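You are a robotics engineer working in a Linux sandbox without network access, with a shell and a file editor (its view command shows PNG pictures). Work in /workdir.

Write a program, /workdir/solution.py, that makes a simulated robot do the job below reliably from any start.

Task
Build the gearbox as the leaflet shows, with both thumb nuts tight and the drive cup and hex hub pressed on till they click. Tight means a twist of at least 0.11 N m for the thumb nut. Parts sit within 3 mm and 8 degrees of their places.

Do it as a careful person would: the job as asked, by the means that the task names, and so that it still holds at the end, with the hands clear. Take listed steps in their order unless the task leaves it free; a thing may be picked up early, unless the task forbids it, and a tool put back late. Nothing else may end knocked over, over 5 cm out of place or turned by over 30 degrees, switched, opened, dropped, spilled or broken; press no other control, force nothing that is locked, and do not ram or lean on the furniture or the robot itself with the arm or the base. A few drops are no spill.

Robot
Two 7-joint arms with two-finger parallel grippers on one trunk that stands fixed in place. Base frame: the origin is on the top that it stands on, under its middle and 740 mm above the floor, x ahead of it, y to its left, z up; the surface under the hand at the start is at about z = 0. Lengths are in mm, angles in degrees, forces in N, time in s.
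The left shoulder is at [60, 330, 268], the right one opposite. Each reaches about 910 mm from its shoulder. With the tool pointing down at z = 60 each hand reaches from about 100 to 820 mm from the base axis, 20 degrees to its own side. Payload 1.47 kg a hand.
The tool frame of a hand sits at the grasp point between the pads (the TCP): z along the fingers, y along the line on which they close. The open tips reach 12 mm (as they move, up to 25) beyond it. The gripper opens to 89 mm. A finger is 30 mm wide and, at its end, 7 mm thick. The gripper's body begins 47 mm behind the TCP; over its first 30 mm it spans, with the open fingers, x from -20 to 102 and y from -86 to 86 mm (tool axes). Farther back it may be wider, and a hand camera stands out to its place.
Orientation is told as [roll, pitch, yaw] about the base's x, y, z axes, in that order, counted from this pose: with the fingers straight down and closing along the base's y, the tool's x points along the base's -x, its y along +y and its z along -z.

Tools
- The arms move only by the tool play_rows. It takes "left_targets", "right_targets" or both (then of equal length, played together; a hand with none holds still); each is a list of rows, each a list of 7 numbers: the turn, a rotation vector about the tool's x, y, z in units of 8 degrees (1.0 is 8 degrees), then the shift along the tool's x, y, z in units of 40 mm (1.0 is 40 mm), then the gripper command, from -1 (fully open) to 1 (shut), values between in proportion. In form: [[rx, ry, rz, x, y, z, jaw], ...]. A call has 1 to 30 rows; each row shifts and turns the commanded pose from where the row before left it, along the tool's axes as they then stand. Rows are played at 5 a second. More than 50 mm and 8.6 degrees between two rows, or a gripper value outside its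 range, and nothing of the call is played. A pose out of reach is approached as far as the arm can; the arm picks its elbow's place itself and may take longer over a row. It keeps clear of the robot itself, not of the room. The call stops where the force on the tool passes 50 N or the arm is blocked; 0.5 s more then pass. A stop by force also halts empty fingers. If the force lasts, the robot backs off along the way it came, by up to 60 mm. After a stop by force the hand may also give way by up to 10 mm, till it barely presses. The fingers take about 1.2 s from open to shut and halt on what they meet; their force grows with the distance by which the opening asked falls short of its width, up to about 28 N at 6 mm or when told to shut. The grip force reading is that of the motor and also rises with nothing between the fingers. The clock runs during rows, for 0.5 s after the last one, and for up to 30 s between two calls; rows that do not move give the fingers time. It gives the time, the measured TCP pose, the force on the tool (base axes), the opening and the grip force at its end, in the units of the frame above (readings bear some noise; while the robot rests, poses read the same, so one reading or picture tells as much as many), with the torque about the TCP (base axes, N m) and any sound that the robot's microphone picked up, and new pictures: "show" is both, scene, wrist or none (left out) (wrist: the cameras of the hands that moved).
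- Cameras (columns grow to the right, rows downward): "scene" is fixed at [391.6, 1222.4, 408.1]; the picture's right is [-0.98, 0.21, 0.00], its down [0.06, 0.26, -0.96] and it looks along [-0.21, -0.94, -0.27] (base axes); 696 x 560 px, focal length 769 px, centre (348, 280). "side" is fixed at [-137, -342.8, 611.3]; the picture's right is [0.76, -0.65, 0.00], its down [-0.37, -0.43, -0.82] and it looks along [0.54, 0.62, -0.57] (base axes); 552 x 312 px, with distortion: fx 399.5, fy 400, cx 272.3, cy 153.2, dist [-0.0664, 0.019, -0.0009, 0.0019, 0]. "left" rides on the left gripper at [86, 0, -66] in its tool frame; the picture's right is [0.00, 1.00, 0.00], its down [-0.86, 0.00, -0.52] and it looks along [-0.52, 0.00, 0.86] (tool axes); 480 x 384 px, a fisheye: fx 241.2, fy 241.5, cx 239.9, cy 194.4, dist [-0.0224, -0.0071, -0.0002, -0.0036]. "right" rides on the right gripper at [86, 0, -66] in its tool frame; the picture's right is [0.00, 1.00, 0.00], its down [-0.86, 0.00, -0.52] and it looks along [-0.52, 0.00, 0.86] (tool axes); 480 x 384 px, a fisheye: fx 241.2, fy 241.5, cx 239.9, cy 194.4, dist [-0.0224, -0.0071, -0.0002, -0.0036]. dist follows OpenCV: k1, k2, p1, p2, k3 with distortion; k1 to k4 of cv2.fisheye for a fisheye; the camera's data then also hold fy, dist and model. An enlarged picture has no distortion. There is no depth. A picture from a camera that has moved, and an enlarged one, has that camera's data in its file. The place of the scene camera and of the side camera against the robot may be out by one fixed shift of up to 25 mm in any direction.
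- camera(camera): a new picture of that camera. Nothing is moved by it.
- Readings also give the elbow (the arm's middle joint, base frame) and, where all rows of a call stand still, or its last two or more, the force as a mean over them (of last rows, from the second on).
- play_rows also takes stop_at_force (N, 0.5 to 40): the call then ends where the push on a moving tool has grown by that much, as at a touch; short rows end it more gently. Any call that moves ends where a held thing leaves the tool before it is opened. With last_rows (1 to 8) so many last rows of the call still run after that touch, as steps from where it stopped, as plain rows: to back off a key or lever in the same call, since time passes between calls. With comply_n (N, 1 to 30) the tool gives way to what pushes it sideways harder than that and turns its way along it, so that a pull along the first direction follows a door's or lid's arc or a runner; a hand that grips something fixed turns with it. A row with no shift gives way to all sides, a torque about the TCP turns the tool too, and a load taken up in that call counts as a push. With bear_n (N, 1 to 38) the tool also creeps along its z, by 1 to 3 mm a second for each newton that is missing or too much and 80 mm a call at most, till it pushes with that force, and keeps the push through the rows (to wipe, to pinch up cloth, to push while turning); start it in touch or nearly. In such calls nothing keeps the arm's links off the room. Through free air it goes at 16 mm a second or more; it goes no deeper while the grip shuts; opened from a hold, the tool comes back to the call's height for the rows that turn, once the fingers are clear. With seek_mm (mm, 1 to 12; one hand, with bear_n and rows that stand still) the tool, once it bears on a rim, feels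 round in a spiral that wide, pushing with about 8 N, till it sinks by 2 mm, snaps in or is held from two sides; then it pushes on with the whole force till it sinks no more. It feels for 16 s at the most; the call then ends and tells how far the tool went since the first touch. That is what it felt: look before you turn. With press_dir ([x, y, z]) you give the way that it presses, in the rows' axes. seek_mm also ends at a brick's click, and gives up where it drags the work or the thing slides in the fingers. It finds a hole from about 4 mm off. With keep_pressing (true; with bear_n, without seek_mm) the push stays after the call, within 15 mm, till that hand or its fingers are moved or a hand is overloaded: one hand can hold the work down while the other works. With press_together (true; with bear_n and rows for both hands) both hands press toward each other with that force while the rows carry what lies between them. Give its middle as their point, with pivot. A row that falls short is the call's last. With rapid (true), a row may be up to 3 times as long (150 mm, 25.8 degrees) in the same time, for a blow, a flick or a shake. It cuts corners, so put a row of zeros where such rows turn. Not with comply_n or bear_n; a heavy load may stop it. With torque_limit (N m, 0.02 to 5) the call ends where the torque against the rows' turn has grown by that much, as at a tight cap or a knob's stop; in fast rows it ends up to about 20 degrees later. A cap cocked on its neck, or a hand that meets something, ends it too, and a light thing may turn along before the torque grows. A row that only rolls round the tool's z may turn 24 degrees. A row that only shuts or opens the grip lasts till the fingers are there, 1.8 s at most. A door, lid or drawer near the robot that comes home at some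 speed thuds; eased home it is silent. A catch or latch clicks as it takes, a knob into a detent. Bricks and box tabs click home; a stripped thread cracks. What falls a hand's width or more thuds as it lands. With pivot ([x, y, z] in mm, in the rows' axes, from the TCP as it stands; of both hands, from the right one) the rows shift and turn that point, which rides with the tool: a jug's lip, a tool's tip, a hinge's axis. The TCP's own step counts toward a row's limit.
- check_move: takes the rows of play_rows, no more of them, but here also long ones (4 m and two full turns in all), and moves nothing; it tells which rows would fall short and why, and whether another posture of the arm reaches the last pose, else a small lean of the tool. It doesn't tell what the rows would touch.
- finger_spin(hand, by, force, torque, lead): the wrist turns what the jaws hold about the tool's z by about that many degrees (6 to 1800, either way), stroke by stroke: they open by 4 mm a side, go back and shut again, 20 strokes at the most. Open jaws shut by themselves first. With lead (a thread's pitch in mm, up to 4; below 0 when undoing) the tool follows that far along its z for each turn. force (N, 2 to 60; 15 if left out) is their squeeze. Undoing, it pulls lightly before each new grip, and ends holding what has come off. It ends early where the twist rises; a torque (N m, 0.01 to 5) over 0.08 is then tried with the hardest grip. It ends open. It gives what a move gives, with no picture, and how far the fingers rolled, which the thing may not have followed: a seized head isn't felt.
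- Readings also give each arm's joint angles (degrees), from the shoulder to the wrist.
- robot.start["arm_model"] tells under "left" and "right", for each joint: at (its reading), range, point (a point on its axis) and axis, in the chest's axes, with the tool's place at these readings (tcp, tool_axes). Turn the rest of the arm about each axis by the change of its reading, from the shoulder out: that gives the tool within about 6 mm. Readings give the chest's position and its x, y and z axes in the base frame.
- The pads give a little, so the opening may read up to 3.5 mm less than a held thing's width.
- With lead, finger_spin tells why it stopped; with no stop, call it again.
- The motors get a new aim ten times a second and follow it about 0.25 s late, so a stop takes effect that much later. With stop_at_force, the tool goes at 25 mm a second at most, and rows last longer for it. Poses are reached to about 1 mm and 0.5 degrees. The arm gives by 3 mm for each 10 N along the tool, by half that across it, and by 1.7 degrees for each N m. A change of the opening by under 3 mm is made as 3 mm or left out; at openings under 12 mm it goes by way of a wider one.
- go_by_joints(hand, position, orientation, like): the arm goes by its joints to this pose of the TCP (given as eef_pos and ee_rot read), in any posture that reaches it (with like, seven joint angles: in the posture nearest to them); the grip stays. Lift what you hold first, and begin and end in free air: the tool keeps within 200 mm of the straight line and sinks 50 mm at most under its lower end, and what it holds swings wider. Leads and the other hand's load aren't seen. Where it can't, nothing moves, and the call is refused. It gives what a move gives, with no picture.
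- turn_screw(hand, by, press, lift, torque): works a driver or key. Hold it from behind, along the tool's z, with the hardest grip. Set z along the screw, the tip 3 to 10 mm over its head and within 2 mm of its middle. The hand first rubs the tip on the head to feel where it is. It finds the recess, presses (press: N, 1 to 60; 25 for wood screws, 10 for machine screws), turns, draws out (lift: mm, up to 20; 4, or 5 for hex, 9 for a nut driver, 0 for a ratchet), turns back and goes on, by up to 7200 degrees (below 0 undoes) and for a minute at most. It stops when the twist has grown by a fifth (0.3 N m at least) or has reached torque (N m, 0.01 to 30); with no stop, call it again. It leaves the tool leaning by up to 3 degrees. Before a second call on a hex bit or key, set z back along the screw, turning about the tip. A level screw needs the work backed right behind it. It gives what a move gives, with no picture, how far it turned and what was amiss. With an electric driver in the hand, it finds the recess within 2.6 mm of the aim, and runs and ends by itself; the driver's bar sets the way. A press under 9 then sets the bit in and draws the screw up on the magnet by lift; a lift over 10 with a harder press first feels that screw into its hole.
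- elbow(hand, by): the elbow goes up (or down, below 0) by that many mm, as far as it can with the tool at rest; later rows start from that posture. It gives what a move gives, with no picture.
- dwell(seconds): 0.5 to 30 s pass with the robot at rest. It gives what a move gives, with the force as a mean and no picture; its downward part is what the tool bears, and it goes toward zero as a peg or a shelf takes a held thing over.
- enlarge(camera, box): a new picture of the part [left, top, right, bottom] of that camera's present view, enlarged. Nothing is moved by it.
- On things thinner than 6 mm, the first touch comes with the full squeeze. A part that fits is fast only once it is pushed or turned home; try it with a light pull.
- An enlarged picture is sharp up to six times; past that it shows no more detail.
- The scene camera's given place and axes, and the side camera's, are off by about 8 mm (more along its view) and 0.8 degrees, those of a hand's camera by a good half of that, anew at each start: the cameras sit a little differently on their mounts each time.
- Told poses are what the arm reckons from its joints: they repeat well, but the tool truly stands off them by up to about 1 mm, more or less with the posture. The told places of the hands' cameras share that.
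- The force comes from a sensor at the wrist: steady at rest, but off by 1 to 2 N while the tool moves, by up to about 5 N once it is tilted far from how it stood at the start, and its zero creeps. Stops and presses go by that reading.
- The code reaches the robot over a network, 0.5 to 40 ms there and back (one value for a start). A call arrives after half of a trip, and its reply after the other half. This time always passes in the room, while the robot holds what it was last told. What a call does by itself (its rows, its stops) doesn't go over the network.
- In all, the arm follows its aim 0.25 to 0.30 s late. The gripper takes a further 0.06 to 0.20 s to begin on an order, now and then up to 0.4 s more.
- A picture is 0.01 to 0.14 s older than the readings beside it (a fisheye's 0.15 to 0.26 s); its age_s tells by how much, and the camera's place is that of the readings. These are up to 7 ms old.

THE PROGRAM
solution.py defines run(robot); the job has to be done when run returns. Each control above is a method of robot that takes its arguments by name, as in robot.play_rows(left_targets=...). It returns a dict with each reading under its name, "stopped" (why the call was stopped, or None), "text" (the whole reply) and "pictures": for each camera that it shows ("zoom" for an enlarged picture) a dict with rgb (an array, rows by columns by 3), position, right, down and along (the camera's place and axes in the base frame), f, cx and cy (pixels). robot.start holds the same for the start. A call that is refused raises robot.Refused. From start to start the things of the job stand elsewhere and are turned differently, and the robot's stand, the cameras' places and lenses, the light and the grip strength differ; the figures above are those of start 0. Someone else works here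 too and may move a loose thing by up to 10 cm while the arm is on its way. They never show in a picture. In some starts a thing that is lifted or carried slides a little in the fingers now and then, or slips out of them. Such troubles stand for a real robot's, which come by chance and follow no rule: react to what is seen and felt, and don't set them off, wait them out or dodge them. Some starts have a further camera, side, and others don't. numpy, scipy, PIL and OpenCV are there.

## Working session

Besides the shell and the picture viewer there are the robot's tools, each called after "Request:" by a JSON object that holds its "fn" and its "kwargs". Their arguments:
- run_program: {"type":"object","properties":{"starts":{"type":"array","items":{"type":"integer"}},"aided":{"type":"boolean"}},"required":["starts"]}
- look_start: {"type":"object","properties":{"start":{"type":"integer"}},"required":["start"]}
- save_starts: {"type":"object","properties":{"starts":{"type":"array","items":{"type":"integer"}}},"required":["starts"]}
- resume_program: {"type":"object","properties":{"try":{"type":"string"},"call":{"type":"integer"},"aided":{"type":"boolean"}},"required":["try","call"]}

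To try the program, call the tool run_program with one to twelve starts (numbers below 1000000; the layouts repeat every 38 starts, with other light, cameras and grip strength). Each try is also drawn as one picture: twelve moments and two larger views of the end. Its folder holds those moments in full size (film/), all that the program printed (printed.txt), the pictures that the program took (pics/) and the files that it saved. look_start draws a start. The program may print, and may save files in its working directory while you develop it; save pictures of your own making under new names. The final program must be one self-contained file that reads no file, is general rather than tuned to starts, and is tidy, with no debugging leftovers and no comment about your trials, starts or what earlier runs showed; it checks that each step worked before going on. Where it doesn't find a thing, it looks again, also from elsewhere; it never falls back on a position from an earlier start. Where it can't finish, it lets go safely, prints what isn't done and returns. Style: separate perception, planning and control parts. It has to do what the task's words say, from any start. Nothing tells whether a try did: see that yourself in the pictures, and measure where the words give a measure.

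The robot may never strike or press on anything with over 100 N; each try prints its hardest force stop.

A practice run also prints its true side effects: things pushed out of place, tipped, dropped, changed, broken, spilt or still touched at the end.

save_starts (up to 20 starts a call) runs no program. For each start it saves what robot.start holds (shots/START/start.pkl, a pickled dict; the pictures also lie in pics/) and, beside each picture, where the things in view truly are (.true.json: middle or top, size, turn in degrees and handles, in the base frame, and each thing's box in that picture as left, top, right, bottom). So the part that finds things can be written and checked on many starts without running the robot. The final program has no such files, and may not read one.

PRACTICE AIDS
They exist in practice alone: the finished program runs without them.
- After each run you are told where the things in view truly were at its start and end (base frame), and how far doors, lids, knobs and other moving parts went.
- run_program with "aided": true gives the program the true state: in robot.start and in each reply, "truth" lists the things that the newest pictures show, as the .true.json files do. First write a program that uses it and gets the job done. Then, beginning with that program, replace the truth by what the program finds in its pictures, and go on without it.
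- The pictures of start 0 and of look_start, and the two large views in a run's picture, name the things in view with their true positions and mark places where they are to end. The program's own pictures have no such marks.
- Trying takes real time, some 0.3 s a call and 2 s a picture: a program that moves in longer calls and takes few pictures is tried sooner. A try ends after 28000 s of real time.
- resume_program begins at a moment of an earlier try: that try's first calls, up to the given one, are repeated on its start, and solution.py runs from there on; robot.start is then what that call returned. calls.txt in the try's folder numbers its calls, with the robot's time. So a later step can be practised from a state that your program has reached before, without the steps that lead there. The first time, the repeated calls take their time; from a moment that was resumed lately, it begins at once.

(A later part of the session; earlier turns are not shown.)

```bash
cd /workdir; cat src/60_job.py
```

```text
# ======================================================================================
# The job
# ======================================================================================

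class Job:
    """Builds the gearbox step by step, and checks each step before it goes on."""

    def __init__(self, robot):
        self.bench = Bench()
        self.arms = {hand: Arm(robot, hand) for hand in HANDS}
        self.eyes = Eyes(robot, self.arms, self.bench)
        self.planner = Planner(self.arms, self.bench)
        self.lost_near = None
        self.steps = [("find the kit", self.survey), ("bring the base within both hands' reach", self.place_base)]
        for seat in SEATS:
            self.steps.append((f"fit the {seat.name}", partial(self.install, seat)))
            if seat in NUTS:
                self.steps.append((f"tighten the {seat.name}", partial(self.tighten, seat)))
            if seat in CAPS:
                self.steps.append((f"press the {seat.name} home", partial(self.press, seat)))

    def run(self):
        while self.steps and self.attempt(*self.steps[0]):
            del self.steps[0]
        self.attempt("take the hands away", self.withdraw)
        print("Not done: " + "; ".join(name for name, _ in self.steps) if self.steps else "The gearbox is built.")

    def attempt(self, name, step):
        """Tries a step till it has worked, and learns from each try that has not."""
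        self.planner.forgive()
        for _ in range(14):
            try:
                self.free_hands()
                if step():
                    return True
            except Failed as failure:
                print(f"{name}: {failure}")
                self.lost_near = failure.near if isinstance(failure, Lost) else None
                if isinstance(failure, Balked):
                    self.planner.shun(failure.hand, failure.tool, failure.joints)
        return False

    # ---- getting about ----

    def go(self, hand, posture, alone=True):
        if alone:
            self.park(other_hand(hand))
        if not is_near(self.arms[hand].tool, posture.tool, 1.5, 1):
            route = self.planner.route(hand, posture)
            if not route:
                raise Balked(f"there is no free route for the {hand} arm", hand, posture.tool)
            self.arms[hand].follow(route)

    def park(self, hand):
        self.go(hand, self.planner.parking(hand), alone=False)

    def free_hands(self):
        """Lets go of whatever a step that went wrong has left in the hands, and lifts them."""
        for arm in sorted(self.arms.values(), key=lambda arm: -arm.tool[2, 3]):
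            if arm.load:
                self.set_down(arm)
            elif arm.working:
                arm.set_fingers(max(arm.opening, min(arm.width + 7, OPEN), 16))
                arm.working = False
                arm.rise(LIFT)

    def withdraw(self):
        for hand in HANDS:
            self.park(hand)
        return True

    # ---- finding things ----

    def survey(self):
        for arm in sorted(self.arms.values(), key=lambda arm: abs(arm.tool[1, 3])):
            if not self.bench.base:
                arm.rise(max(0, 370 - arm.tool[2, 3]))
                self.go(arm.hand, self.planner.overview(arm.hand), alone=False)
        for hand in HANDS:
            if not self.bench.base:
                self.eyes.find_leaflets(hand)
        for hand in HANDS:
            self.eyes.search(hand, [BASE])
        self.find(BASE)
        for hand in sorted(HANDS, key=lambda hand: -self.planner.base_distance(hand)):
            if self.planner.base_distance(hand) < 620:
                self.calibrate(hand)
        if not self.eyes.corrections:
            raise Failed("neither camera gets near the base")
        for hand in sorted(self.eyes.corrections, key=self.planner.base_distance):
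            if any(map(self.bench.missing, KINDS)):
                self.go(hand, self.planner.overview(hand))
                self.eyes.find_leaflets(hand)
                self.eyes.search(hand, KINDS)
        self.bench.note_span()
        self.look_round(KINDS, 6)
        return True

    def calibrate(self, hand):
        """Works out how the hand's camera sits on its mount, from three views of the base."""
        sightings, eyes = [], []
        for reach in (270, 185, 225, 250, 205):
            _, posture = self.planner.lookout([hand], self.bench.heart(self.bench.base), reach, eyes)
            if posture and len(sightings) < 3:
                self.go(hand, posture)
                eyes.append(self.arms[hand].eye)
                sightings += filter(None, [self.eyes.sight_base(hand)])
        if len(sightings) >= 2:
            self.eyes.calibrate(hand, sightings)
            self.planner.hands = list(self.eyes.corrections)
        elif len(eyes) >= 3:
            self.bench.things.remove(self.bench.base)
            raise Failed("the base is not where it was seen")

    def find(self, kind):
        """Makes sure that the place of a part of this kind is known."""
        self.look_round([kind], 14)
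        if not self.bench.all(kind):
            raise Failed(f"the {kind.name} is nowhere to be seen")

    def look_round(self, kinds, most):
        """Looks for what is missing of these kinds from one place after another."""
        hands = [arm.hand for arm in self.arms.values() if arm.load] or self.planner.hands
        eyes = []
        for count, (target, reach) in enumerate(self.planner.search_targets(self.lost_near)[:most]):
            if not any(map(self.bench.missing, kinds)):
                break
            hand, posture = self.planner.lookout(hands, target, reach, eyes)
            if posture:
                self.go(hand, posture)
                eyes.append(self.arms[hand].eye)
                self.eyes.search(hand, kinds, askew=count > 0 and len(kinds) == 1)
                if self.bench.span:
                    self.bench.note_span()

    # ---- carrying parts ----

    def take(self, kind, choose):
        """Takes a part of this kind in the way that choose picks, after a close look; gives the arm."""
        self.find(kind)
        things, seen_by = self.bench.all(kind), None
        for _ in range(5):
            transfer = choose(things)
            if not transfer:
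                self.free(things[0])
                raise Lost(f"the {kind.name} was hemmed in", self.bench.heart(things[0]))
            arm, things = self.arms[transfer.take.hand], [transfer.thing]
            if arm is seen_by and is_near(arm.tool, transfer.take.above.tool, 25, 20):
                break
            arm.set_fingers(transfer.take.opening)
            self.go(arm.hand, transfer.take.above)
            self.examine(arm.hand, transfer.thing)
            seen_by = arm
        else:
            raise Failed(f"the {kind.name} looks different each time")
        self.close_on(transfer.take, transfer.hold.width, f"the {kind.name}")
        hold = replace(transfer.hold, tool=transfer.hold.tool @ inverse(transfer.take.at.tool) @ arm.tool)
        arm.load, arm.working = Load(kind, self.bench.model(kind), hold), False
        self.bench.things.remove(transfer.thing)
        arm.rise(LIFT)
        return arm

    def examine(self, hand, thing):
        for rack in self.bench.near(thing, (BEARING_RACK, GEAR_RACK)):
            self.eyes.check_rack(hand, rack)
        self.eyes.check(hand, thing)

    def free(self, thing):
        """Has another look at a part that the fingers cannot get round, and then makes room round it."""
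        before = thing.pose
        hand, posture = self.planner.lookout(self.planner.hands, self.bench.heart(thing), 200,
                                             [arm.eye for arm in self.arms.values()])
        if posture:
            self.go(hand, posture)
            self.examine(hand, thing)
        if distance(before[:3, 3], thing.pose[:3, 3]) > 3:
            return
        if not any(map(self.shove, [thing] + self.bench.near(thing, (COVER, BASE)))):
            raise Failed(f"neither hand can get at the {thing.kind.name}")

    def shove(self, thing):
        """Slides a thing away from its neighbours with the shut fingers, and tells whether there was a way."""
        stop, push = self.planner.shove(thing)
        if stop:
            arm = self.arms[stop.hand]
            arm.set_fingers(0)
            self.go(arm.hand, stop.above)
            arm.working = True
            if not arm.move(stop.above.tool, stop.at.tool, step=5, stop_at_force=5):
                arm.move(push @ stop.at.tool, step=5, stop_at_force=6)
                thing.pose = arm.tool @ inverse(stop.at.tool) @ pose(-6 * unit(push[:3, 3])) @ thing.pose
            back = pose(-5 * unit(push[:3, 3])) @ arm.aim
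            arm.move(back, shift(z=LIFT) @ back, step=20, settle=True)
            arm.working = False
            self.eyes.check(arm.hand, thing)
        return bool(stop)

    def close_on(self, stop, width, what):
        """Comes down to a stop and shuts the fingers on something of this width."""
        arm = self.arms[stop.hand]
        arm.set_fingers(stop.opening)
        arm.working = True
        arm.move(stop.above.tool, stop.at.tool, step=5, stop_at_force=5)
        if not is_near(arm.tool, stop.at.tool, 2.5, 2):
            raise Balked(f"the fingers met something on the way to {what}", stop.hand, stop.at.tool)
        arm.set_fingers(0)
        if not arm.grips(width):
            raise Balked(f"the fingers shut to {arm.width} mm on {what}", stop.hand, stop.at.tool)

    def check_load(self, arm):
        """Measures how the part lies in the fingers."""
        seen = self.eyes.check_load(arm.hand)
        if seen is None:
            raise Failed(f"the {arm.load.kind.name} does not show in the fingers")
        arm.load.hold = replace(arm.load.hold, tool=inverse(seen) @ arm.tool)

    def let_go(self, arm, opening):
        arm.load, arm.working = None, True
        arm.set_fingers(opening)
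        arm.rise(LIFT)
        arm.working = False

    def set_down(self, arm, goals=NO_POSES):
        """Sets the part in the hand down, on its way to these poses."""
        load = arm.load
        stop = self.planner.way_down(arm.hand, load, goals)
        self.go(arm.hand, stop.above)
        arm.move(stop.above.tool, shift(z=8) @ stop.at.tool, step=5, stop_at_force=4)
        arm.move(shift(z=-2) @ stop.at.tool, step=2, stop_at_force=3)
        self.bench.things.append(Thing(load.kind, arm.tool @ inverse(load.hold.tool)))
        self.let_go(arm, stop.opening)

    def place_base(self):
        """Moves the base if the hands cannot both work on the thumb nuts where it stands."""
        self.find(BASE)
        if not self.planner.can_tighten(self.bench.base.pose):
            places = self.planner.better_places()
            arm = self.take(BASE, partial(self.planner.way_to, places))
            self.set_down(arm, places)
            self.eyes.check(arm.hand, self.bench.base)
            for hand in (arm.hand, other_hand(arm.hand)):
                self.calibrate(hand)
            return False
        for hand in set(HANDS) - set(self.eyes.corrections):
            self.calibrate(hand)
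        return len(self.eyes.corrections) == len(HANDS)

    # ---- fitting parts ----

    def install(self, seat):
        """Brings a part to its seat; where one grip will not do, sets it down on the way."""
        self.find(BASE)
        if seat in self.bench.built:
            return self.inspect(seat)
        self.find(seat.kind)
        if self.bench.adopt(seat):
            return self.inspect(seat)
        arm = self.take(seat.kind, partial(self.planner.way_to, self.planner.seat_goals(seat)))
        for _ in range(3):
            stop = self.line_up(arm, seat)
            if not stop:
                break
            if self.lower(arm, seat, stop):
                self.bench.build(seat, seat.home)
                self.let_go(arm, stop.opening)
                return self.inspect(seat, arm.hand)
            print(f"the {seat.name} did not go in")
            arm.move(stop.above.tool, step=20, settle=True)
        self.set_down(arm, self.planner.seat_goals(seat))
        return False

    def line_up(self, arm, seat):
        """Measures the part and its seat from close above; gives the stop, or None if there is none."""
        def plan():
            return self.planner.nearest(self.planner.leaves(arm.hand, arm.load.hold, self.planner.seat_goals(seat)))

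        stop = plan()
        for _ in range(4):
            if not stop:
                break
            self.go(arm.hand, self.planner.vantage(stop, 70 * (seat is LID)))
            self.check_load(arm)
            try:
                self.eyes.check(arm.hand, self.bench.base)
            except Lost as lost:
                self.lost_near = lost.near
                self.find(BASE)
                stop = plan()
                continue
            earlier, stop = stop, plan()
            if stop and is_near(earlier.above.tool, stop.above.tool, 20, 16):
                return stop
        return None

    def lower(self, arm, seat, stop):
        """Lowers the part into its seat, and tells whether it went in far enough."""
        def tool_at(height):
            return shift(z=height - seat.enough - 1) @ stop.at.tool

        def is_in():
            return arm.tool[2, 3] < tool_at(seat.enough)[2, 3]

        if not is_near(arm.tool, stop.above.tool, 20, 16):
            arm.move(stop.above.tool, step=20)
        arm.move(stop.above.tool, tool_at(seat.meet + 3), step=5, stop_at_force=seat.force)
        for harder in (1, 1.5, 2):
            arm.move(tool_at(seat.lowest), step=2, stop_at_force=harder * seat.force)
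            if is_in():
                return True
        return False

    def inspect(self, seat, hand=None):
        """Looks whether the part stands in its seat, if need be from other sides."""
        eyes = []
        for _ in range(3):
            if not hand:
                place = apply(self.bench.base.pose, seat.pose()[:3, 3])
                hand, posture = self.planner.lookout(HANDS, place, 190, eyes)
                if not posture:
                    break
                self.go(hand, posture)
            self.eyes.check(hand, self.bench.base)
            height = self.eyes.seated_height(hand, seat)
            if height is not None and height < seat.highest:
                if seat in NUTS + CAPS:
                    self.bench.build(seat, height)
                return True
            eyes.append(self.arms[hand].eye)
            hand = None
        self.bench.build(seat, None)
        raise Lost(f"the {seat.name} does not stand in its place", self.bench.heart(self.bench.base))

    # ---- the thumb nuts ----

    def tighten(self, seat):
        """One hand holds the gearbox by its other end while the other turns the nut down."""
        self.find(BASE)
        if seat not in self.bench.built:
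            return self.install(seat) and False
        plan = self.planner.tightening(seat, self.bench.base.pose, self.bench.built)
        if not plan:
            return self.place_base() and False
        holder, spinner = self.arms[plan.holder.hand], self.arms[plan.spinner.hand]
        before = self.bench.base.pose
        holder.set_fingers(plan.holder.opening)
        self.go(holder.hand, plan.holder.above)
        self.eyes.check(holder.hand, self.bench.base)
        if not is_near(before, self.bench.base.pose, 4, 3):
            return False
        self.close_on(carried(plan.holder, before, self.bench.base.pose), plan.width, "the gearbox")
        spinner.set_fingers(NUT_OPENING)
        self.go(spinner.hand, plan.spinner.above, alone=False)
        self.eyes.check(spinner.hand, self.bench.base)
        start = plan.spinner.at.tool.copy()
        start[:2, 3] = apply(self.bench.base.pose, (seat.x, 0, NUT_GRIP_HEIGHT))[:2]
        stop = replace(plan.spinner, at=Posture(start, plan.spinner.at.joints),
                       above=Posture(shift(z=LIFT) @ start, plan.spinner.above.joints))
        self.run_down(stop, plan.arc)
        self.bench.build(seat, NUT_SEATED)
        self.let_go(spinner, NUT_OPENING)
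        self.park(spinner.hand)
        self.let_go(holder, plan.holder.opening)
        return self.inspect(seat, holder.hand) and self.bench.built[seat] < NUT_SEATED + 1.5

    def run_down(self, stop, arc):
        """Turns a nut in quick strokes till it bears, and then slowly till it is tight."""
        arm = self.arms[stop.hand]
        self.close_on(stop, NUT_WIDTH, "the thumb nut")
        for _ in range(int(3600 / arc)):
            if arm.stroke(arc, NUT_OPENING, torque_limit=0.1) and self.nip_up(stop, arc):
                return
            if not arm.grips(NUT_WIDTH):
                raise Failed(f"the fingers shut to {arm.width} mm on the thumb nut")
        raise Failed("the nut turns on and on")

    def nip_up(self, stop, arc):
        """Turns a nut by small steps till it has twice resisted enough; gives up if it still runs freely."""
        arm, twists = self.arms[stop.hand], []
        for surplus in (1.28, 1.2, 1.12):
            zero = self.grip_anew(stop, arc)
            for _ in range(7):
                arm.play(rolls(8, 4.1) + [STILL])
                twists.append(arm.twist - zero)
                if sum(twist >= surplus * NUT_TWIST for twist in twists) >= 2:
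                    return True
            if max(twists) < 0.4 * NUT_TWIST:
                self.grip_anew(stop, arc)
                return False
        raise Failed(f"the fingers slip on the nut at {max(twists):.2f} N m")

    def grip_anew(self, stop, arc):
        """Goes back to the start of a stroke and grips the nut; gives the twist that the empty hand reads."""
        arm = self.arms[stop.hand]
        arm.set_fingers(NUT_OPENING)
        zero = arm.twist
        turned = wrap(heading((inverse(stop.at.tool) @ arm.aim)[:, 0]) - arc / 2) + arc / 2
        arm.play(rolls(-turned, 23.9))
        arm.move(stop.at.tool)
        zero = (zero + arm.twist) / 2
        arm.set_fingers(0)
        return zero

    # ---- the drive cup and the hex hub ----

    def press(self, seat):
        """Presses a cap down its shaft with the shut fingertips, till it clicks."""
        self.find(BASE)
        if seat not in self.bench.built:
            return self.install(seat) and False
        stop = self.planner.pressing(seat)
        arm = self.arms[stop.hand]
        arm.set_fingers(0)
        self.go(arm.hand, stop.above)
        self.eyes.check(arm.hand, self.bench.base)
        stop = self.planner.pressing(seat)
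        if stop.hand != arm.hand or not is_near(arm.tool, stop.above.tool, 20, 16):
            return False
        snaps, arm.working = arm.snaps, True
        if not arm.move(stop.above.tool, shift(z=15) @ stop.at.tool, step=5, stop_at_force=4):
            arm.move(shift(z=-1) @ stop.at.tool, step=2, stop_at_force=4)
        for force in (15, 25, 35):
            if arm.snaps == snaps:
                arm.bear(force)
        foot = arm.tool[2, 3] - tip_reach(0) - seat.kind.shape.hull[:, 2].max()
        arm.let_up()
        arm.working = False
        arm.set_fingers(40)
        self.bench.build(seat, max(foot, CAP_PRESSED))
        return self.inspect(seat, arm.hand) and abs(foot - CAP_PRESSED) < (2.2 if arm.snaps > snaps else 1.3)


def carried(stop, before, now):
    """The stop, moved along with a thing that has gone from one pose to another."""
    motion = now @ inverse(before)
    return replace(stop, at=Posture(motion @ stop.at.tool, stop.at.joints),
                   above=Posture(motion @ stop.above.tool, stop.above.joints))


def run(robot):
    Job(robot).run()
```

```bash
cd /workdir; cat src/40_plan.py
```

```text
# ======================================================================================
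# Planning: holds, postures and routes
# ======================================================================================

LIFT = 75.0
MOST_TILT = 61.0
DROPS = (0.0, 5.0, 11.0)
CORNERS = (0, -12, 12)
NUT_GRIP_HEIGHT, NUT_OPENING = 55.0, 22.0
NO_POSES = np.empty((0, 4, 4))
SPINS = np.array([turn("z", angle) for angle in range(0, 360, 15)])


@dataclass(frozen=True, eq=False)
class Hold:
    """How a part lies in the hand: the tool's pose in the part's frame, and the width gripped."""
    tool: np.ndarray
    width: float
    cost: float = 0.0


@dataclass(eq=False)
class Posture:
    tool: np.ndarray
    joints: np.ndarray


@dataclass(eq=False)
class Stop:
    """Where a hand works on a part, with the posture above from which it comes down."""
    hand: str
    at: Posture
    above: Posture
    opening: float
    cost: float


@dataclass(eq=False)
class Transfer:
    thing: Thing
    hold: Hold
    take: Stop
    cost: float


@dataclass(eq=False)
class Tightening:
    """One hand holds the gearbox; the other rolls through an arc, starting at its stop."""
    holder: Stop
    width: float
    spinner: Stop
    arc: float
    cost: float


def other_hand(hand):
    return HANDS[hand == HANDS[0]]


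def pad_pose(width, tilt, corner, yaw=0.0):
    """The tool's pose when a point near the end of its pads lies at the origin."""
    return leaning(yaw, tilt) @ shift(-corner, 0, 4 - tip_reach(width))


@cache
def holds_of(kind):
    """The ways to grip a part firmly, without a finger or the hand's body running into it."""
    holds = []
    tilts = range(-165, 181, 15) if kind.round else range(-60, 61, 15)
    for section, tilt, corner in itertools.product(kind.sections, tilts, CORNERS):
        axis = upright_line((section.x, 0), section.foot, section.top, 0.25)[:, :3]
        for (rank, height), yaw in itertools.product(enumerate(section.heights), section.yaws):
            tool = shift(section.x, 0, height) @ pad_pose(section.width, tilt, corner, yaw)
            x, _, z = apply(inverse(tool), axis).T
            within = tip_reach(section.width) - z
            touch = 0.25 * np.sum((np.abs(x) <= PAD_HALF_WIDTH) & (within >= 0) & (within <= PAD_LENGTH))
            if touch >= 3.5:
                on_edge = corner != 0 and abs(wrap(tilt, 180)) < 30
                holds.append(Hold(tool, section.width, section.cost + 0.25 * rank + on_edge + 2 / touch))
    if kind in (CUP, HUB, NUT, BEARING):
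        length = kind.shape.hull[:, 2].max()
        holds += [Hold(shift(z=length / 2) @ turn("y", 90) @ pad_pose(length, tilt, corner, yaw), length, 1.5)
                  for tilt, corner, yaw in itertools.product(range(-60, 31, 15), CORNERS, (90, 270))]
    return [hold for hold in holds
            if (kind.plain.gap(hand_balls(hold.width).at(hold.tool).centres) - hand_balls(hold.width).radii).min() > -0.7]


def turns_of(kind, where, step=12):
    """The poses that a part at this pose cannot be told from, as far as gripping it goes.

    Of a part that lies or leans, they are so many spins apart; by default the fingers close on the level.
    """
    if not kind.round:
        return where[None]
    axis = where[:3, 2]
    if abs(axis[2]) > 0.98:
        level = np.diag([1.0, np.sign(axis[2]), np.sign(axis[2])])
        return pose(where[:3, 3], turn_onto(level[2], axis) @ level) @ SPINS
    across = unit(np.cross(UP, axis))
    return pose(where[:3, 3], np.column_stack([np.cross(across, axis), across, axis])) @ SPINS[::step]


def slid(way, length):
    """Shifts at close steps along a straight way."""
    return np.array([pose(each * way) for each in np.linspace(0, length, int(length / 3) + 2)])


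def leans_of(tools):
    return np.degrees(np.arccos(np.clip(-tools[:, 2, 2], -1, 1)))


def lean_cost(leans):
    return (leans / 45) ** 2 + np.clip((leans - 5) / 25, 0, 0.4)


def ranked_holds(kind, starts, goals):
    """The holds with which the tool stays upright enough at both ends, each with its least cost."""
    ranked = []
    for hold in holds_of(kind):
        leans = np.array([leans_of(poses @ hold.tool).min(initial=180) for poses in (starts, goals)])
        if leans.max() <= MOST_TILT:
            ranked.append((hold.cost + lean_cost(leans).sum(), hold))
    return sorted(ranked, key=lambda entry: entry[0])


def leeway(balls, obstacles, most=12):
    """For each placing of the balls: how many margins they keep from the top and each obstacle."""
    gaps = [balls.centres[..., 2]]
    for obstacle in obstacles:
        gaps.append(obstacle.gap(balls.centres, balls.radii + most * balls.margins))
    return np.array([((gap - balls.radii) / balls.margins).min(axis=-1) for gap in gaps])


def crowding(leeways):
    """The cost of coming this near to things; infinite where a margin is not kept."""
    return np.where(leeways.min(axis=0) >= 1, np.sum(1 / np.clip(leeways, 1, 12) - 1 / 12, axis=0), np.inf)


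def effort(joints, goal):
    return float(np.abs((goal - joints) * (1, 1, 1, 1, 0.6, 0.6, 0.4)).max()) / 150


def cheapest(options):
    return min(options, key=lambda option: option.cost, default=None)


class Planner:
    """Finds postures and routes that keep the arms clear of the bench's things and of each other."""

    def __init__(self, arms, bench):
        self.arms, self.bench = arms, bench
        self.hands = list(HANDS)
        self.forgive()

    # ---- the room ----

    def fixtures(self):
        return self.bench.furniture() + self.bench.unknown() + [arm.kinematics.stand for arm in self.arms.values()]

    def obstacles(self, hand, without=None):
        """What is in this hand's way once the other is parked."""
        other = other_hand(hand)
        parked = self.parking(other)
        return (self.fixtures() + self.bench.loose(without)
                + [self.arms[other].kinematics.body(parked.joints, parked.tool, OPEN)])

    def arm_leeway(self, hand, joints, balls, obstacles):
        """The leeway of the forearm, and that of the hand's balls from their own upper arm."""
        kinematics = self.arms[hand].kinematics
        upper, fore = kinematics.links(joints)
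        apart = np.linalg.norm(balls.centres[:, :, None] - upper.centres[:, None], axis=3)
        own = (apart - LINK_RADIUS - balls.radii[:, None]).min(axis=(1, 2)) / 5
        barred = [np.linalg.norm(fore.centres[:, 0] - wrist, axis=1) / 25 for wrist in self.barred[hand]]
        return np.vstack([leeway(fore, [each for each in obstacles if each is not kinematics.stand]), own, *barred])

    def postures(self, hand, tools, balls, obstacles, seeds=None):
        """The joint angles for these tool poses, and their costs."""
        kinematics = self.arms[hand].kinematics
        joints, solved = kinematics.solve(tools, seeds)
        placed = balls.at(tools)
        cost = (crowding(leeway(placed, obstacles)) + crowding(self.arm_leeway(hand, joints, placed, obstacles))
                + 8 / (np.abs(kinematics.slack(joints)) + 10) + np.maximum(20 - np.abs(joints[:, 5]), 0) / 10
                + np.minimum(np.abs(joints[:, 2]) / 5, 2)
                + np.maximum(np.abs(joints[:, 0]) - 65, 0) / 10)
        for tool in self.shunned[hand]:
            cost += 3.0 * (np.abs(tools - tool)[:, :3] < (0.4, 0.4, 0.4, 25)).all(axis=(1, 2))
        return joints, np.where(solved, cost, np.inf)

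    def shun(self, hand, tool, refused=None):
        """Makes later plans avoid a pose, and keep the wrist from where these refused joints would have it."""
        if refused is None:
            self.shunned[hand].append(tool)
        else:
            self.barred[hand].append(self.arms[hand].kinematics.links(refused)[1].centres[0, 0])

    def forgive(self):
        self.shunned, self.barred = ({hand: [] for hand in HANDS} for _ in range(2))

    def parking(self, hand):
        """A posture high up and to the arm's own side, where it is out of the other's way."""
        shoulder = self.arms[hand].kinematics.shoulder
        tools = np.array([shift(*shoulder[:2], 350) @ turn("z", bearing * np.sign(shoulder[1])) @ shift(330) @ leaning(180)
                          for bearing in (60, 40, 20, 0, -15)])
        joints, cost = self.postures(hand, tools, hand_balls(OPEN), self.fixtures())
        best = np.argmax(np.r_[np.isfinite(cost[:-1]), True])
        return Posture(tools[best], joints[best])

    # ---- looking ----

    def overview(self, hand):
        """A posture from which the camera sees the bench in front of its arm, up to the leaflets."""
        kinematics = self.arms[hand].kinematics
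        side = np.sign(kinematics.shoulder[1])
        kit = self.bench.heart(self.bench.base)[1] * side if self.bench.base else 290
        tool = shift(400, side * np.clip(kit, 60, 290), 370) @ leaning(180)
        return Posture(tool, kinematics.solve(tool[None])[0][0])

    def base_distance(self, hand):
        return distance(self.bench.base.pose[:2, 3], self.arms[hand].kinematics.shoulder[:2])

    def search_targets(self, near):
        """Points at which to look for a missing part, each with the distance to look from."""
        low, high = self.bench.span or (-300, 300)
        ys = np.linspace(low + 40, high - 40, int(max(high - low, 0) / 260) + 2)
        grid = [np.array([x, y, 0.0]) for x in (140, 400) for y in ys]
        if near is None:
            return [(point, reach) for reach in (400, 330, 440) for point in grid]
        grid.sort(key=lambda point: distance(point, near))
        return [(near * (1, 1, 0), reach) for reach in (290, 230, 400)] + [(point, reach) for reach in (400, 330) for point in grid]

    def lookout(self, hands, target, reach, earlier=()):
        """A hand and a posture from which its camera sees the target, unlike the earlier eyes."""
        options = []
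        for hand in hands:
            arm, obstacles = self.arms[hand], self.obstacles(hand)
            yaws, leans = np.array(list(itertools.product(range(0, 360, 20), (0, -20, 18)))).T
            back = pose(-apply(arm.mount, (0, 0, reach)))
            tools = np.array([pose(target) @ leaning(yaw, lean) @ back for yaw, lean in zip(yaws, leans)])
            joints, costs = self.postures(hand, tools, arm.balls(), obstacles)
            screens = self.bench.furniture() + [each.kinematics.stand for each in self.arms.values()] + obstacles[-1:]
            for k in np.flatnonzero(np.isfinite(costs)):
                eye = (tools[k] @ arm.mount)[:3, 3]
                novelty = min([angle_between(eye - target, other - target) for other in earlier] + [50])
                cost = costs[k] + abs(leans[k]) / 30 + effort(arm.joints, joints[k]) - novelty / 10
                if not in_the_way(screens, eye, target[None])[0]:
                    options.append((cost, hand, Posture(tools[k], joints[k])))
        for _, hand, posture in sorted(options, key=lambda option: option[0])[:6]:
            if self.route(hand, posture, self.obstacles(hand)):
                return hand, posture
        return None, None

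    def vantage(self, stop, aside=0.0):
        """A posture near the one above a stop, from which the camera sees the place past the load."""
        above = stop.above.tool
        back = pose(above[:3, 2] * (1, 1, 0) * LIFT / above[2, 2] * (above[2, 0] < -0.3))
        tools = np.array([back @ above @ shift(0, side) for side in (aside, -aside)])
        joints, cost = self.postures(stop.hand, tools, self.arms[stop.hand].balls(), self.obstacles(stop.hand),
                                     [stop.above.joints] * 2)
        best = cost.argmin()
        return Posture(tools[best], joints[best]) if np.isfinite(cost[best]) else stop.above

    # ---- taking and leaving parts ----

    def stops(self, hand, tools, width, opening, obstacles):
        """Those of these tool poses that the hand can come straight down to."""
        balls = hand_balls(opening, width)
        tools = tools[leans_of(tools) <= MOST_TILT]
        for lift in (0, 7, 16, 30, 50):
            if len(tools):
                tools = tools[leeway(balls.at(shift(z=lift) @ tools), obstacles).min(axis=0) >= 1]
        if not len(tools):
            return []
        raised = shift(z=LIFT) @ tools
        joints, cost = self.postures(hand, tools, balls, obstacles)
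        above, cost_above = self.postures(hand, raised, balls, obstacles, joints)
        cost += 0.3 * cost_above + lean_cost(leans_of(tools)) + 2 * np.maximum(-tools[:, 2, 0] - 0.5, 0)
        return [Stop(hand, Posture(tools[k], joints[k]), Posture(raised[k], above[k]), opening, cost[k])
                for k in np.flatnonzero(np.isfinite(cost) & (np.abs(above - joints) < (70, 40, 70, 40, 40, 40, 40)).all(axis=1))]

    def takes(self, hand, thing, hold):
        """The stops at which the hand gets this hold, with nothing else between its fingers."""
        tools, obstacles = turns_of(thing.kind, thing.pose, 1) @ hold.tool, self.obstacles(hand)
        tools = tools[leeway(hand_balls(hold.width).at(tools), self.bench.loose(thing)).min(axis=0) >= 0.5]
        return (self.stops(hand, tools, hold.width, hold.width + 12, obstacles)
                or [replace(stop, cost=stop.cost + 0.5)
                    for stop in self.stops(hand, tools, hold.width, hold.width + 7, obstacles)])

    def leaves(self, hand, hold, goals, without=None):
        return self.stops(hand, goals @ hold.tool, hold.width, max(hold.width + 7, 16), self.obstacles(hand, without))

    def nearest(self, stops):
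        """The best of these stops, counting the way there."""
        return min(stops, default=None, key=lambda stop: stop.cost + effort(self.arms[stop.hand].joints, stop.above.joints))

    def transfer(self, thing, goals):
        """The best way to take a thing such that the same hand can leave it at one of these poses."""
        options, enough = [], np.inf
        for least, hold in ranked_holds(self.bench.model(thing.kind), turns_of(thing.kind, thing.pose), goals):
            if least > enough:
                break
            for hand in self.hands:
                takes = self.takes(hand, thing, hold)
                leaves = self.leaves(hand, hold, goals, thing) if takes else []
                for take in takes if leaves else ():
                    onward = min(leave.cost + effort(take.above.joints, leave.above.joints) for leave in leaves)
                    cost = hold.cost + take.cost + effort(self.arms[hand].joints, take.above.joints) + onward
                    options.append(Transfer(thing, hold, take, cost))
                    enough = min(enough, max(least + 0.3, cost - 3.0))
        return cheapest(options)

    def way_to(self, goals, things):
        """How to take one of these things toward these poses, in one go or by way of a rest, if at all."""
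        base = self.bench.base.pose[:3, 3]
        things = sorted(things, key=lambda thing: distance(thing.pose[:3, 3], base))
        transfers = itertools.chain(
            (self.transfer(thing, goals) for thing in things),
            (self.transfer(thing, rests) for thing in things
             for rests in self.stages(self.bench.model(thing.kind), goals, thing)))
        return next(filter(None, transfers), None)

    def shove(self, thing):
        """A stop beside a thing, and the push from there that slides it into the open, if there is one."""
        kind, around = self.bench.model(thing.kind), self.fixtures() + self.bench.loose(thing)
        body = Balls(apply(thing.pose, kind.flesh[::len(kind.flesh) // 300 + 1]), 0.0, 1.0)
        slides = []
        for way, length in itertools.product(np.c_[polygon(18, 1.0), np.zeros(18)], (30, 55, 85)):
            rooms = leeway(body.at(slid(way, length)), around, 40)[1:].min(axis=0)
            if rooms.min() > min(rooms[0], 2) - 2 and rooms[-1] > rooms[0] + 4:
                slides.append((length / 8 - min(rooms[-1], 35), way, length))
        for (_, way, length), hand in itertools.product(sorted(slides, key=lambda slide: slide[0]), self.hands):
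            for stop in sorted(self.behind(hand, thing, way), key=lambda stop: stop.cost):
                tools = slid(way, length + 6) @ stop.at.tool
                _, costs = self.postures(hand, tools, hand_balls(0), self.obstacles(hand, thing),
                                         [stop.at.joints] * len(tools))
                if np.isfinite(costs).all():
                    return stop, pose((length + 6) * way)
        return None, None

    def behind(self, hand, thing, way):
        """The stops from which shut fingers can push a thing this way."""
        kind, tools = self.bench.model(thing.kind), []
        low = np.r_[self.bench.heart(thing)[:2], apply(thing.pose, kind.flesh)[:, 2].min() + 8]
        for yaw, (tilt, corner), side in itertools.product(range(0, 360, 90), ((0, 0), (-30, 12), (30, -12)), (0, -7, 7)):
            centred = pose(low + side * np.cross(UP, way)) @ pad_pose(0, tilt, corner, heading(way) + yaw)
            backed = slid(-way, kind.shape.size + 45) @ centred
            clear = leeway(hand_balls(0).at(backed), [Obstacle(kind.plain, thing.pose, 3.0)])[1] >= 1
            tools += list(backed[clear][:1])
        return self.stops(hand, np.array(tools).reshape(-1, 4, 4), 0, 0, self.obstacles(hand))

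    def way_down(self, hand, load, goals):
        """Where to set a load down on its way to these poses."""
        stages = self.stages(load.model, goals)
        if load.kind is BASE:
            stages = itertools.chain([goals], stages)
        if stop := next(filter(None, (self.nearest(self.leaves(hand, load.hold, rests)) for rests in stages)), None):
            return stop
        raise Failed(f"there is no room to set the {load.kind.name} down")

    def stages(self, kind, goals, thing=None):
        """Sets of poses in which to set a part down on its way to the goals; the better sets come first."""
        tilts = sorted(tilt for tilt in kind.rests if not thing or tilt < tilt_of(thing.pose) + 30)
        rests = [self.rests(kind, tilt, thing) for tilt in tilts]
        for poses in itertools.chain((self.handy(kind, each, goals, thing) for each in rests), rests):
            yield from (shift(z=drop) @ poses for drop in DROPS if len(poses))

    def handy(self, kind, rests, goals, thing):
        """Those of these resting poses from which one grip brings a part to one of the goals."""
        poses = []
        for (_, hold), hand in itertools.product(ranked_holds(kind, rests, goals), self.hands):
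            if len(poses) < 12 and self.leaves(hand, hold, goals, thing):
                stops = self.stops(hand, rests @ hold.tool, hold.width, hold.width + 12, self.obstacles(hand, thing))
                poses += [turns_of(kind, stop.at.tool @ inverse(hold.tool))
                          for stop in sorted(stops, key=lambda stop: stop.cost)[:6]]
        return np.vstack(poses + [NO_POSES])

    def pressing(self, seat):
        """The stop at which shut fingertips stand on a cap that is pressed home."""
        top = self.bench.base.pose @ seat.pose(CAP_PRESSED + seat.kind.shape.hull[:, 2].max())
        tools = pose(top[:3, 3]) @ SPINS @ leaning(0) @ shift(z=-tip_reach(0))
        stop = self.nearest([stop for hand in HANDS
                             for stop in self.stops(hand, tools, 0, 0, self.obstacles(hand, self.bench.base))])
        if not stop:
            raise Failed(f"neither hand can press on the {seat.name}")
        return stop

    def seat_goals(self, seat):
        return turns_of(seat.kind, self.bench.base.pose @ seat.pose(seat.enough + 1))

    def free_spots(self, without=None):
        """Points of the bench that both hands reach, and how much room there is round each."""
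        spots = np.array([(x, y, 0.0) for x in range(160, 480, 20) for y in range(-300, 301, 20)])
        away = np.array([np.linalg.norm((spots - arm.kinematics.shoulder)[:, :2], axis=1) for arm in self.arms.values()])
        spots = spots[(away.min(axis=0) > 250) & (away.max(axis=0) < 660)]
        room = np.min([each.gap(spots + 5 * UP, np.inf) for each in self.fixtures() + self.bench.loose(without)], axis=0)
        return spots, room

    def rests(self, kind, tilt, without=None):
        """Poses at a few roomy spots in which a part can be set down at this tilt."""
        spots, room = self.free_spots(without)
        worth = np.minimum(room, kind.shape.size + 70) - np.abs(spots[:, 1]) / 10
        worth[room < kind.shape.size + 8] = -np.inf
        goals = []
        for _ in range(3):
            spot = spots[worth.argmax()]
            if np.isfinite(worth.max()):
                yaws = range(0, 360, 30) if tilt % 180 or not kind.round else (0,)
                goals += [turns_of(kind, kind.resting(tilt, yaw, spot)) for yaw in yaws]
            worth[np.linalg.norm(spots - spot, axis=1) < 70] = -np.inf
        return np.vstack(goals + [NO_POSES])

    # ---- the thumb nuts ----

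    def tightening(self, seat, base, built):
        """How to hold the gearbox at this pose by its other end, and turn the nut of this seat."""
        far = next(other for other in NUTS if other is not seat)
        height, width = (NUT_SEATED + 9, 17.3) if far in built else (NUT_SEATED + 6, 4.9)
        grips = np.array([base @ far.pose(height) @ spin @ pad_pose(width, tilt, -12)
                          for spin in SPINS for tilt in (-60, -50, -35)])
        shut = Stack([(BASE.shape, np.zeros(3), True)]
                     + [(other.kind.plain, other.pose()[:3, 3], True) for other in GEARS + [LID]])
        room = self.fixtures() + self.bench.loose(self.bench.base)
        options = []
        for spinner in HANDS:
            circle = self.circle(spinner, pose((base @ seat.pose(NUT_GRIP_HEIGHT))[:3, 3]), room)
            if circle:
                holders = self.stops(other_hand(spinner), grips, width, width + 14, room + [Obstacle(shut, base)])
                for holder in sorted(holders, key=lambda stop: stop.cost)[:24]:
                    options += self.free_arc(circle, holder, width)
        for option in sorted(options, key=lambda option: option.cost)[:12]:
            hand, around = option.spinner.hand, room + [Obstacle(shut, base), self.body_at(option.holder)]
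            if self.route(hand, option.spinner.above, around, self.parking(hand)):
                return option
        return None

    def body_at(self, stop):
        return self.arms[stop.hand].kinematics.body(stop.at.joints, stop.at.tool, stop.opening)

    def circle(self, hand, centre, obstacles):
        """The stops round a nut, in the order of tightening, over the range of the last joint."""
        tools = np.array([centre @ pad_pose(NUT_OPENING, 0, 0, yaw) for yaw in range(0, 360, 12)])
        stops = [stop for stop in self.stops(hand, tools, NUT_OPENING, NUT_OPENING, obstacles) if abs(stop.at.joints[6]) < 160]
        return sorted(stops, key=lambda stop: stop.at.joints[6] * self.arms[hand].kinematics.sense)

    def free_arc(self, circle, holder, width):
        """The longest run of stops in the circle that keeps clear of the holding arm, if any will do."""
        hand, other = circle[0].hand, [self.body_at(holder)]
        free = np.ones(len(circle), bool)
        for postures in zip(*((stop.at, stop.above) for stop in circle)):
            balls = hand_balls(NUT_OPENING).at(np.array([posture.tool for posture in postures]))
            joints = np.array([posture.joints for posture in postures])
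            free &= np.vstack([leeway(balls, other), self.arm_leeway(hand, joints, balls, other)]).min(axis=0) >= 1
        rolls = np.array([stop.at.joints[6] for stop in circle])[free]
        runs = np.split(np.flatnonzero(free), np.flatnonzero(np.abs(np.diff(rolls)) > 13) + 1)
        run = max(runs, key=len)
        run = run[max(0, len(run) - 23) // 2:][:23]
        if len(run) < 10:
            return []
        first = circle[run[0]]
        return [Tightening(holder, width, first, 12.0 * (len(run) - 1), holder.cost + first.cost + 60 / len(run))]

    def can_tighten(self, base):
        return all(self.tightening(seat, base, NUTS[:k]) for k, seat in enumerate(NUTS))

    def better_places(self):
        """A few free poses for the base at which both hands can work on both nuts."""
        spots, _ = self.free_spots()
        poses = np.array([pose(spot) @ spin for spot in spots for spin in SPINS[:12:2]])
        inner = Balls(np.array([(x, 0, 5.0) for x, _ in LOBES]), np.array(LOBES)[:, 1], None).at(poses)
        room = np.min([(each.gap(inner.centres, 90) - inner.radii).min(axis=1)
                       for each in self.fixtures() + self.bench.loose(self.bench.base)], axis=0)
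        worth = np.minimum(room, 35) - np.abs(poses[:, 1, 3]) / 8 - np.abs(poses[:, 0, 3] - 300) / 10
        roomy = (poses[k] for k in np.argsort(-worth)[:60] if room[k] > 12)
        places = list(itertools.islice(filter(self.can_tighten, roomy), 3))
        if not places:
            raise Failed("there is no free place for the base that both hands reach")
        return np.array(places + [place @ SPINS[12] for place in places])

    # ---- routes ----

    def route(self, hand, goal, obstacles=None, start=None):
        """Postures through which the arm can swing to the goal with what it holds, if there are any.

        From a given start, only the plain routes are tried.
        """
        arm, plain = self.arms[hand], start is not None
        start = start or Posture(arm.tool, arm.joints)
        obstacles = obstacles or self.fixtures() + self.bench.loose() + [self.arms[other_hand(hand)].body()]
        ends = self.route_leeway(hand, np.array([start.joints, goal.joints]), obstacles).min(axis=1)
        ends = np.where(ends > 1, 0.7 * ends, 1.3 * np.minimum(ends, 0) - 1)

        @cache
        def room(a, b):
            least = self.route_leeway(hand, between(a.joints, b.joints), obstacles).min(axis=1)
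            return least[least < ends].min(initial=np.inf)

        first, last = self.raised(hand, start), self.raised(hand, goal)
        middles = self.waypoints(hand, start.joints, goal.joints)
        routes = ([[]] + [[via] for via in first + last] + [list(vias) for vias in zip(first, last)]
                  + [[via] for via in middles] + [[a, via, b] for a, b in zip(first, last) for via in middles])
        detours = ([a, via, b] for via in self.detours(hand, start.joints, goal.joints, obstacles)
                   for a, b in ((start, goal), (first[0], last[0])))
        for wanted, tried in ((3, routes[:10]), (1, routes[:10] if plain else itertools.chain(routes, detours))):
            for vias in tried:
                if all(room(a, b) >= wanted for a, b in itertools.pairwise([start, *vias, goal])):
                    return [via for via in vias if via is not start and via is not goal] + [goal]
        return None

    def route_leeway(self, hand, joints, obstacles):
        arm = self.arms[hand]
        balls = arm.balls().at(arm.kinematics.forward(joints)[0])
        balls = Balls(balls.centres, balls.radii, np.maximum(balls.margins, 3))
        return np.vstack([leeway(balls, obstacles), self.arm_leeway(hand, joints, balls, obstacles)])

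    def raised(self, hand, posture):
        """Postures higher up than this one, the higher ones also nearer to the middle of the reach."""
        kinematics = self.arms[hand].kinematics
        outward = (posture.tool[:3, 3] - kinematics.shoulder) * (1, 1, 0)
        back = unit(outward) * np.clip(400 - np.linalg.norm(outward), -80, 80)
        tools = np.array([pose(share * back + lift * UP) @ posture.tool for share, lift in ((0, 50), (0.5, 110), (1, 200))])
        joints, solved = kinematics.solve(tools, [posture.joints] * len(tools))
        return [Posture(tools[k], joints[k]) if solved[k] else posture for k in range(len(tools))]

    def waypoints(self, hand, start, goal):
        """Upright postures over the bench through which to go round things."""
        kinematics = self.arms[hand].kinematics
        tools = np.array([shift(*kinematics.shoulder[:2], height) @ turn("z", bearing) @ shift(radius) @ leaning(180)
                          for radius, height in ((400, 200), (330, 330))
                          for bearing in ((start[0] + goal[0]) / 2 * kinematics.sense, 0)])
        upright, _ = kinematics.solve(tools)
        joints = np.vstack([np.c_[upright[:, :6], np.full(len(upright), roll)] for roll in (goal[6], start[6], 0)])
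        return [Posture(*each) for each in zip(kinematics.forward(joints)[0], joints)]

    def detours(self, hand, start, goal, obstacles):
        """Roomy postures scattered round the way from one posture to another."""
        kinematics, random = self.arms[hand].kinematics, np.random.default_rng(0)
        joints = start + random.random((400, 1)) * (goal - start) + random.normal(size=(400, 7)) * (25, 15, 5, 15, 5, 15, 60)
        joints = joints[kinematics.slack(joints) > 0]
        joints = joints[self.route_leeway(hand, joints, obstacles).min(axis=0) > 3][:50]
        yield from (Posture(*each) for each in zip(kinematics.forward(joints)[0], joints))


def between(start, goal):
    """Joint angles at close steps from one posture to another."""
    steps = np.abs((goal - start) / (1.5, 1.5, 1.5, 1.5, 3, 3, 6)).max()
    return np.linspace(start, goal, int(steps) + 2)
```

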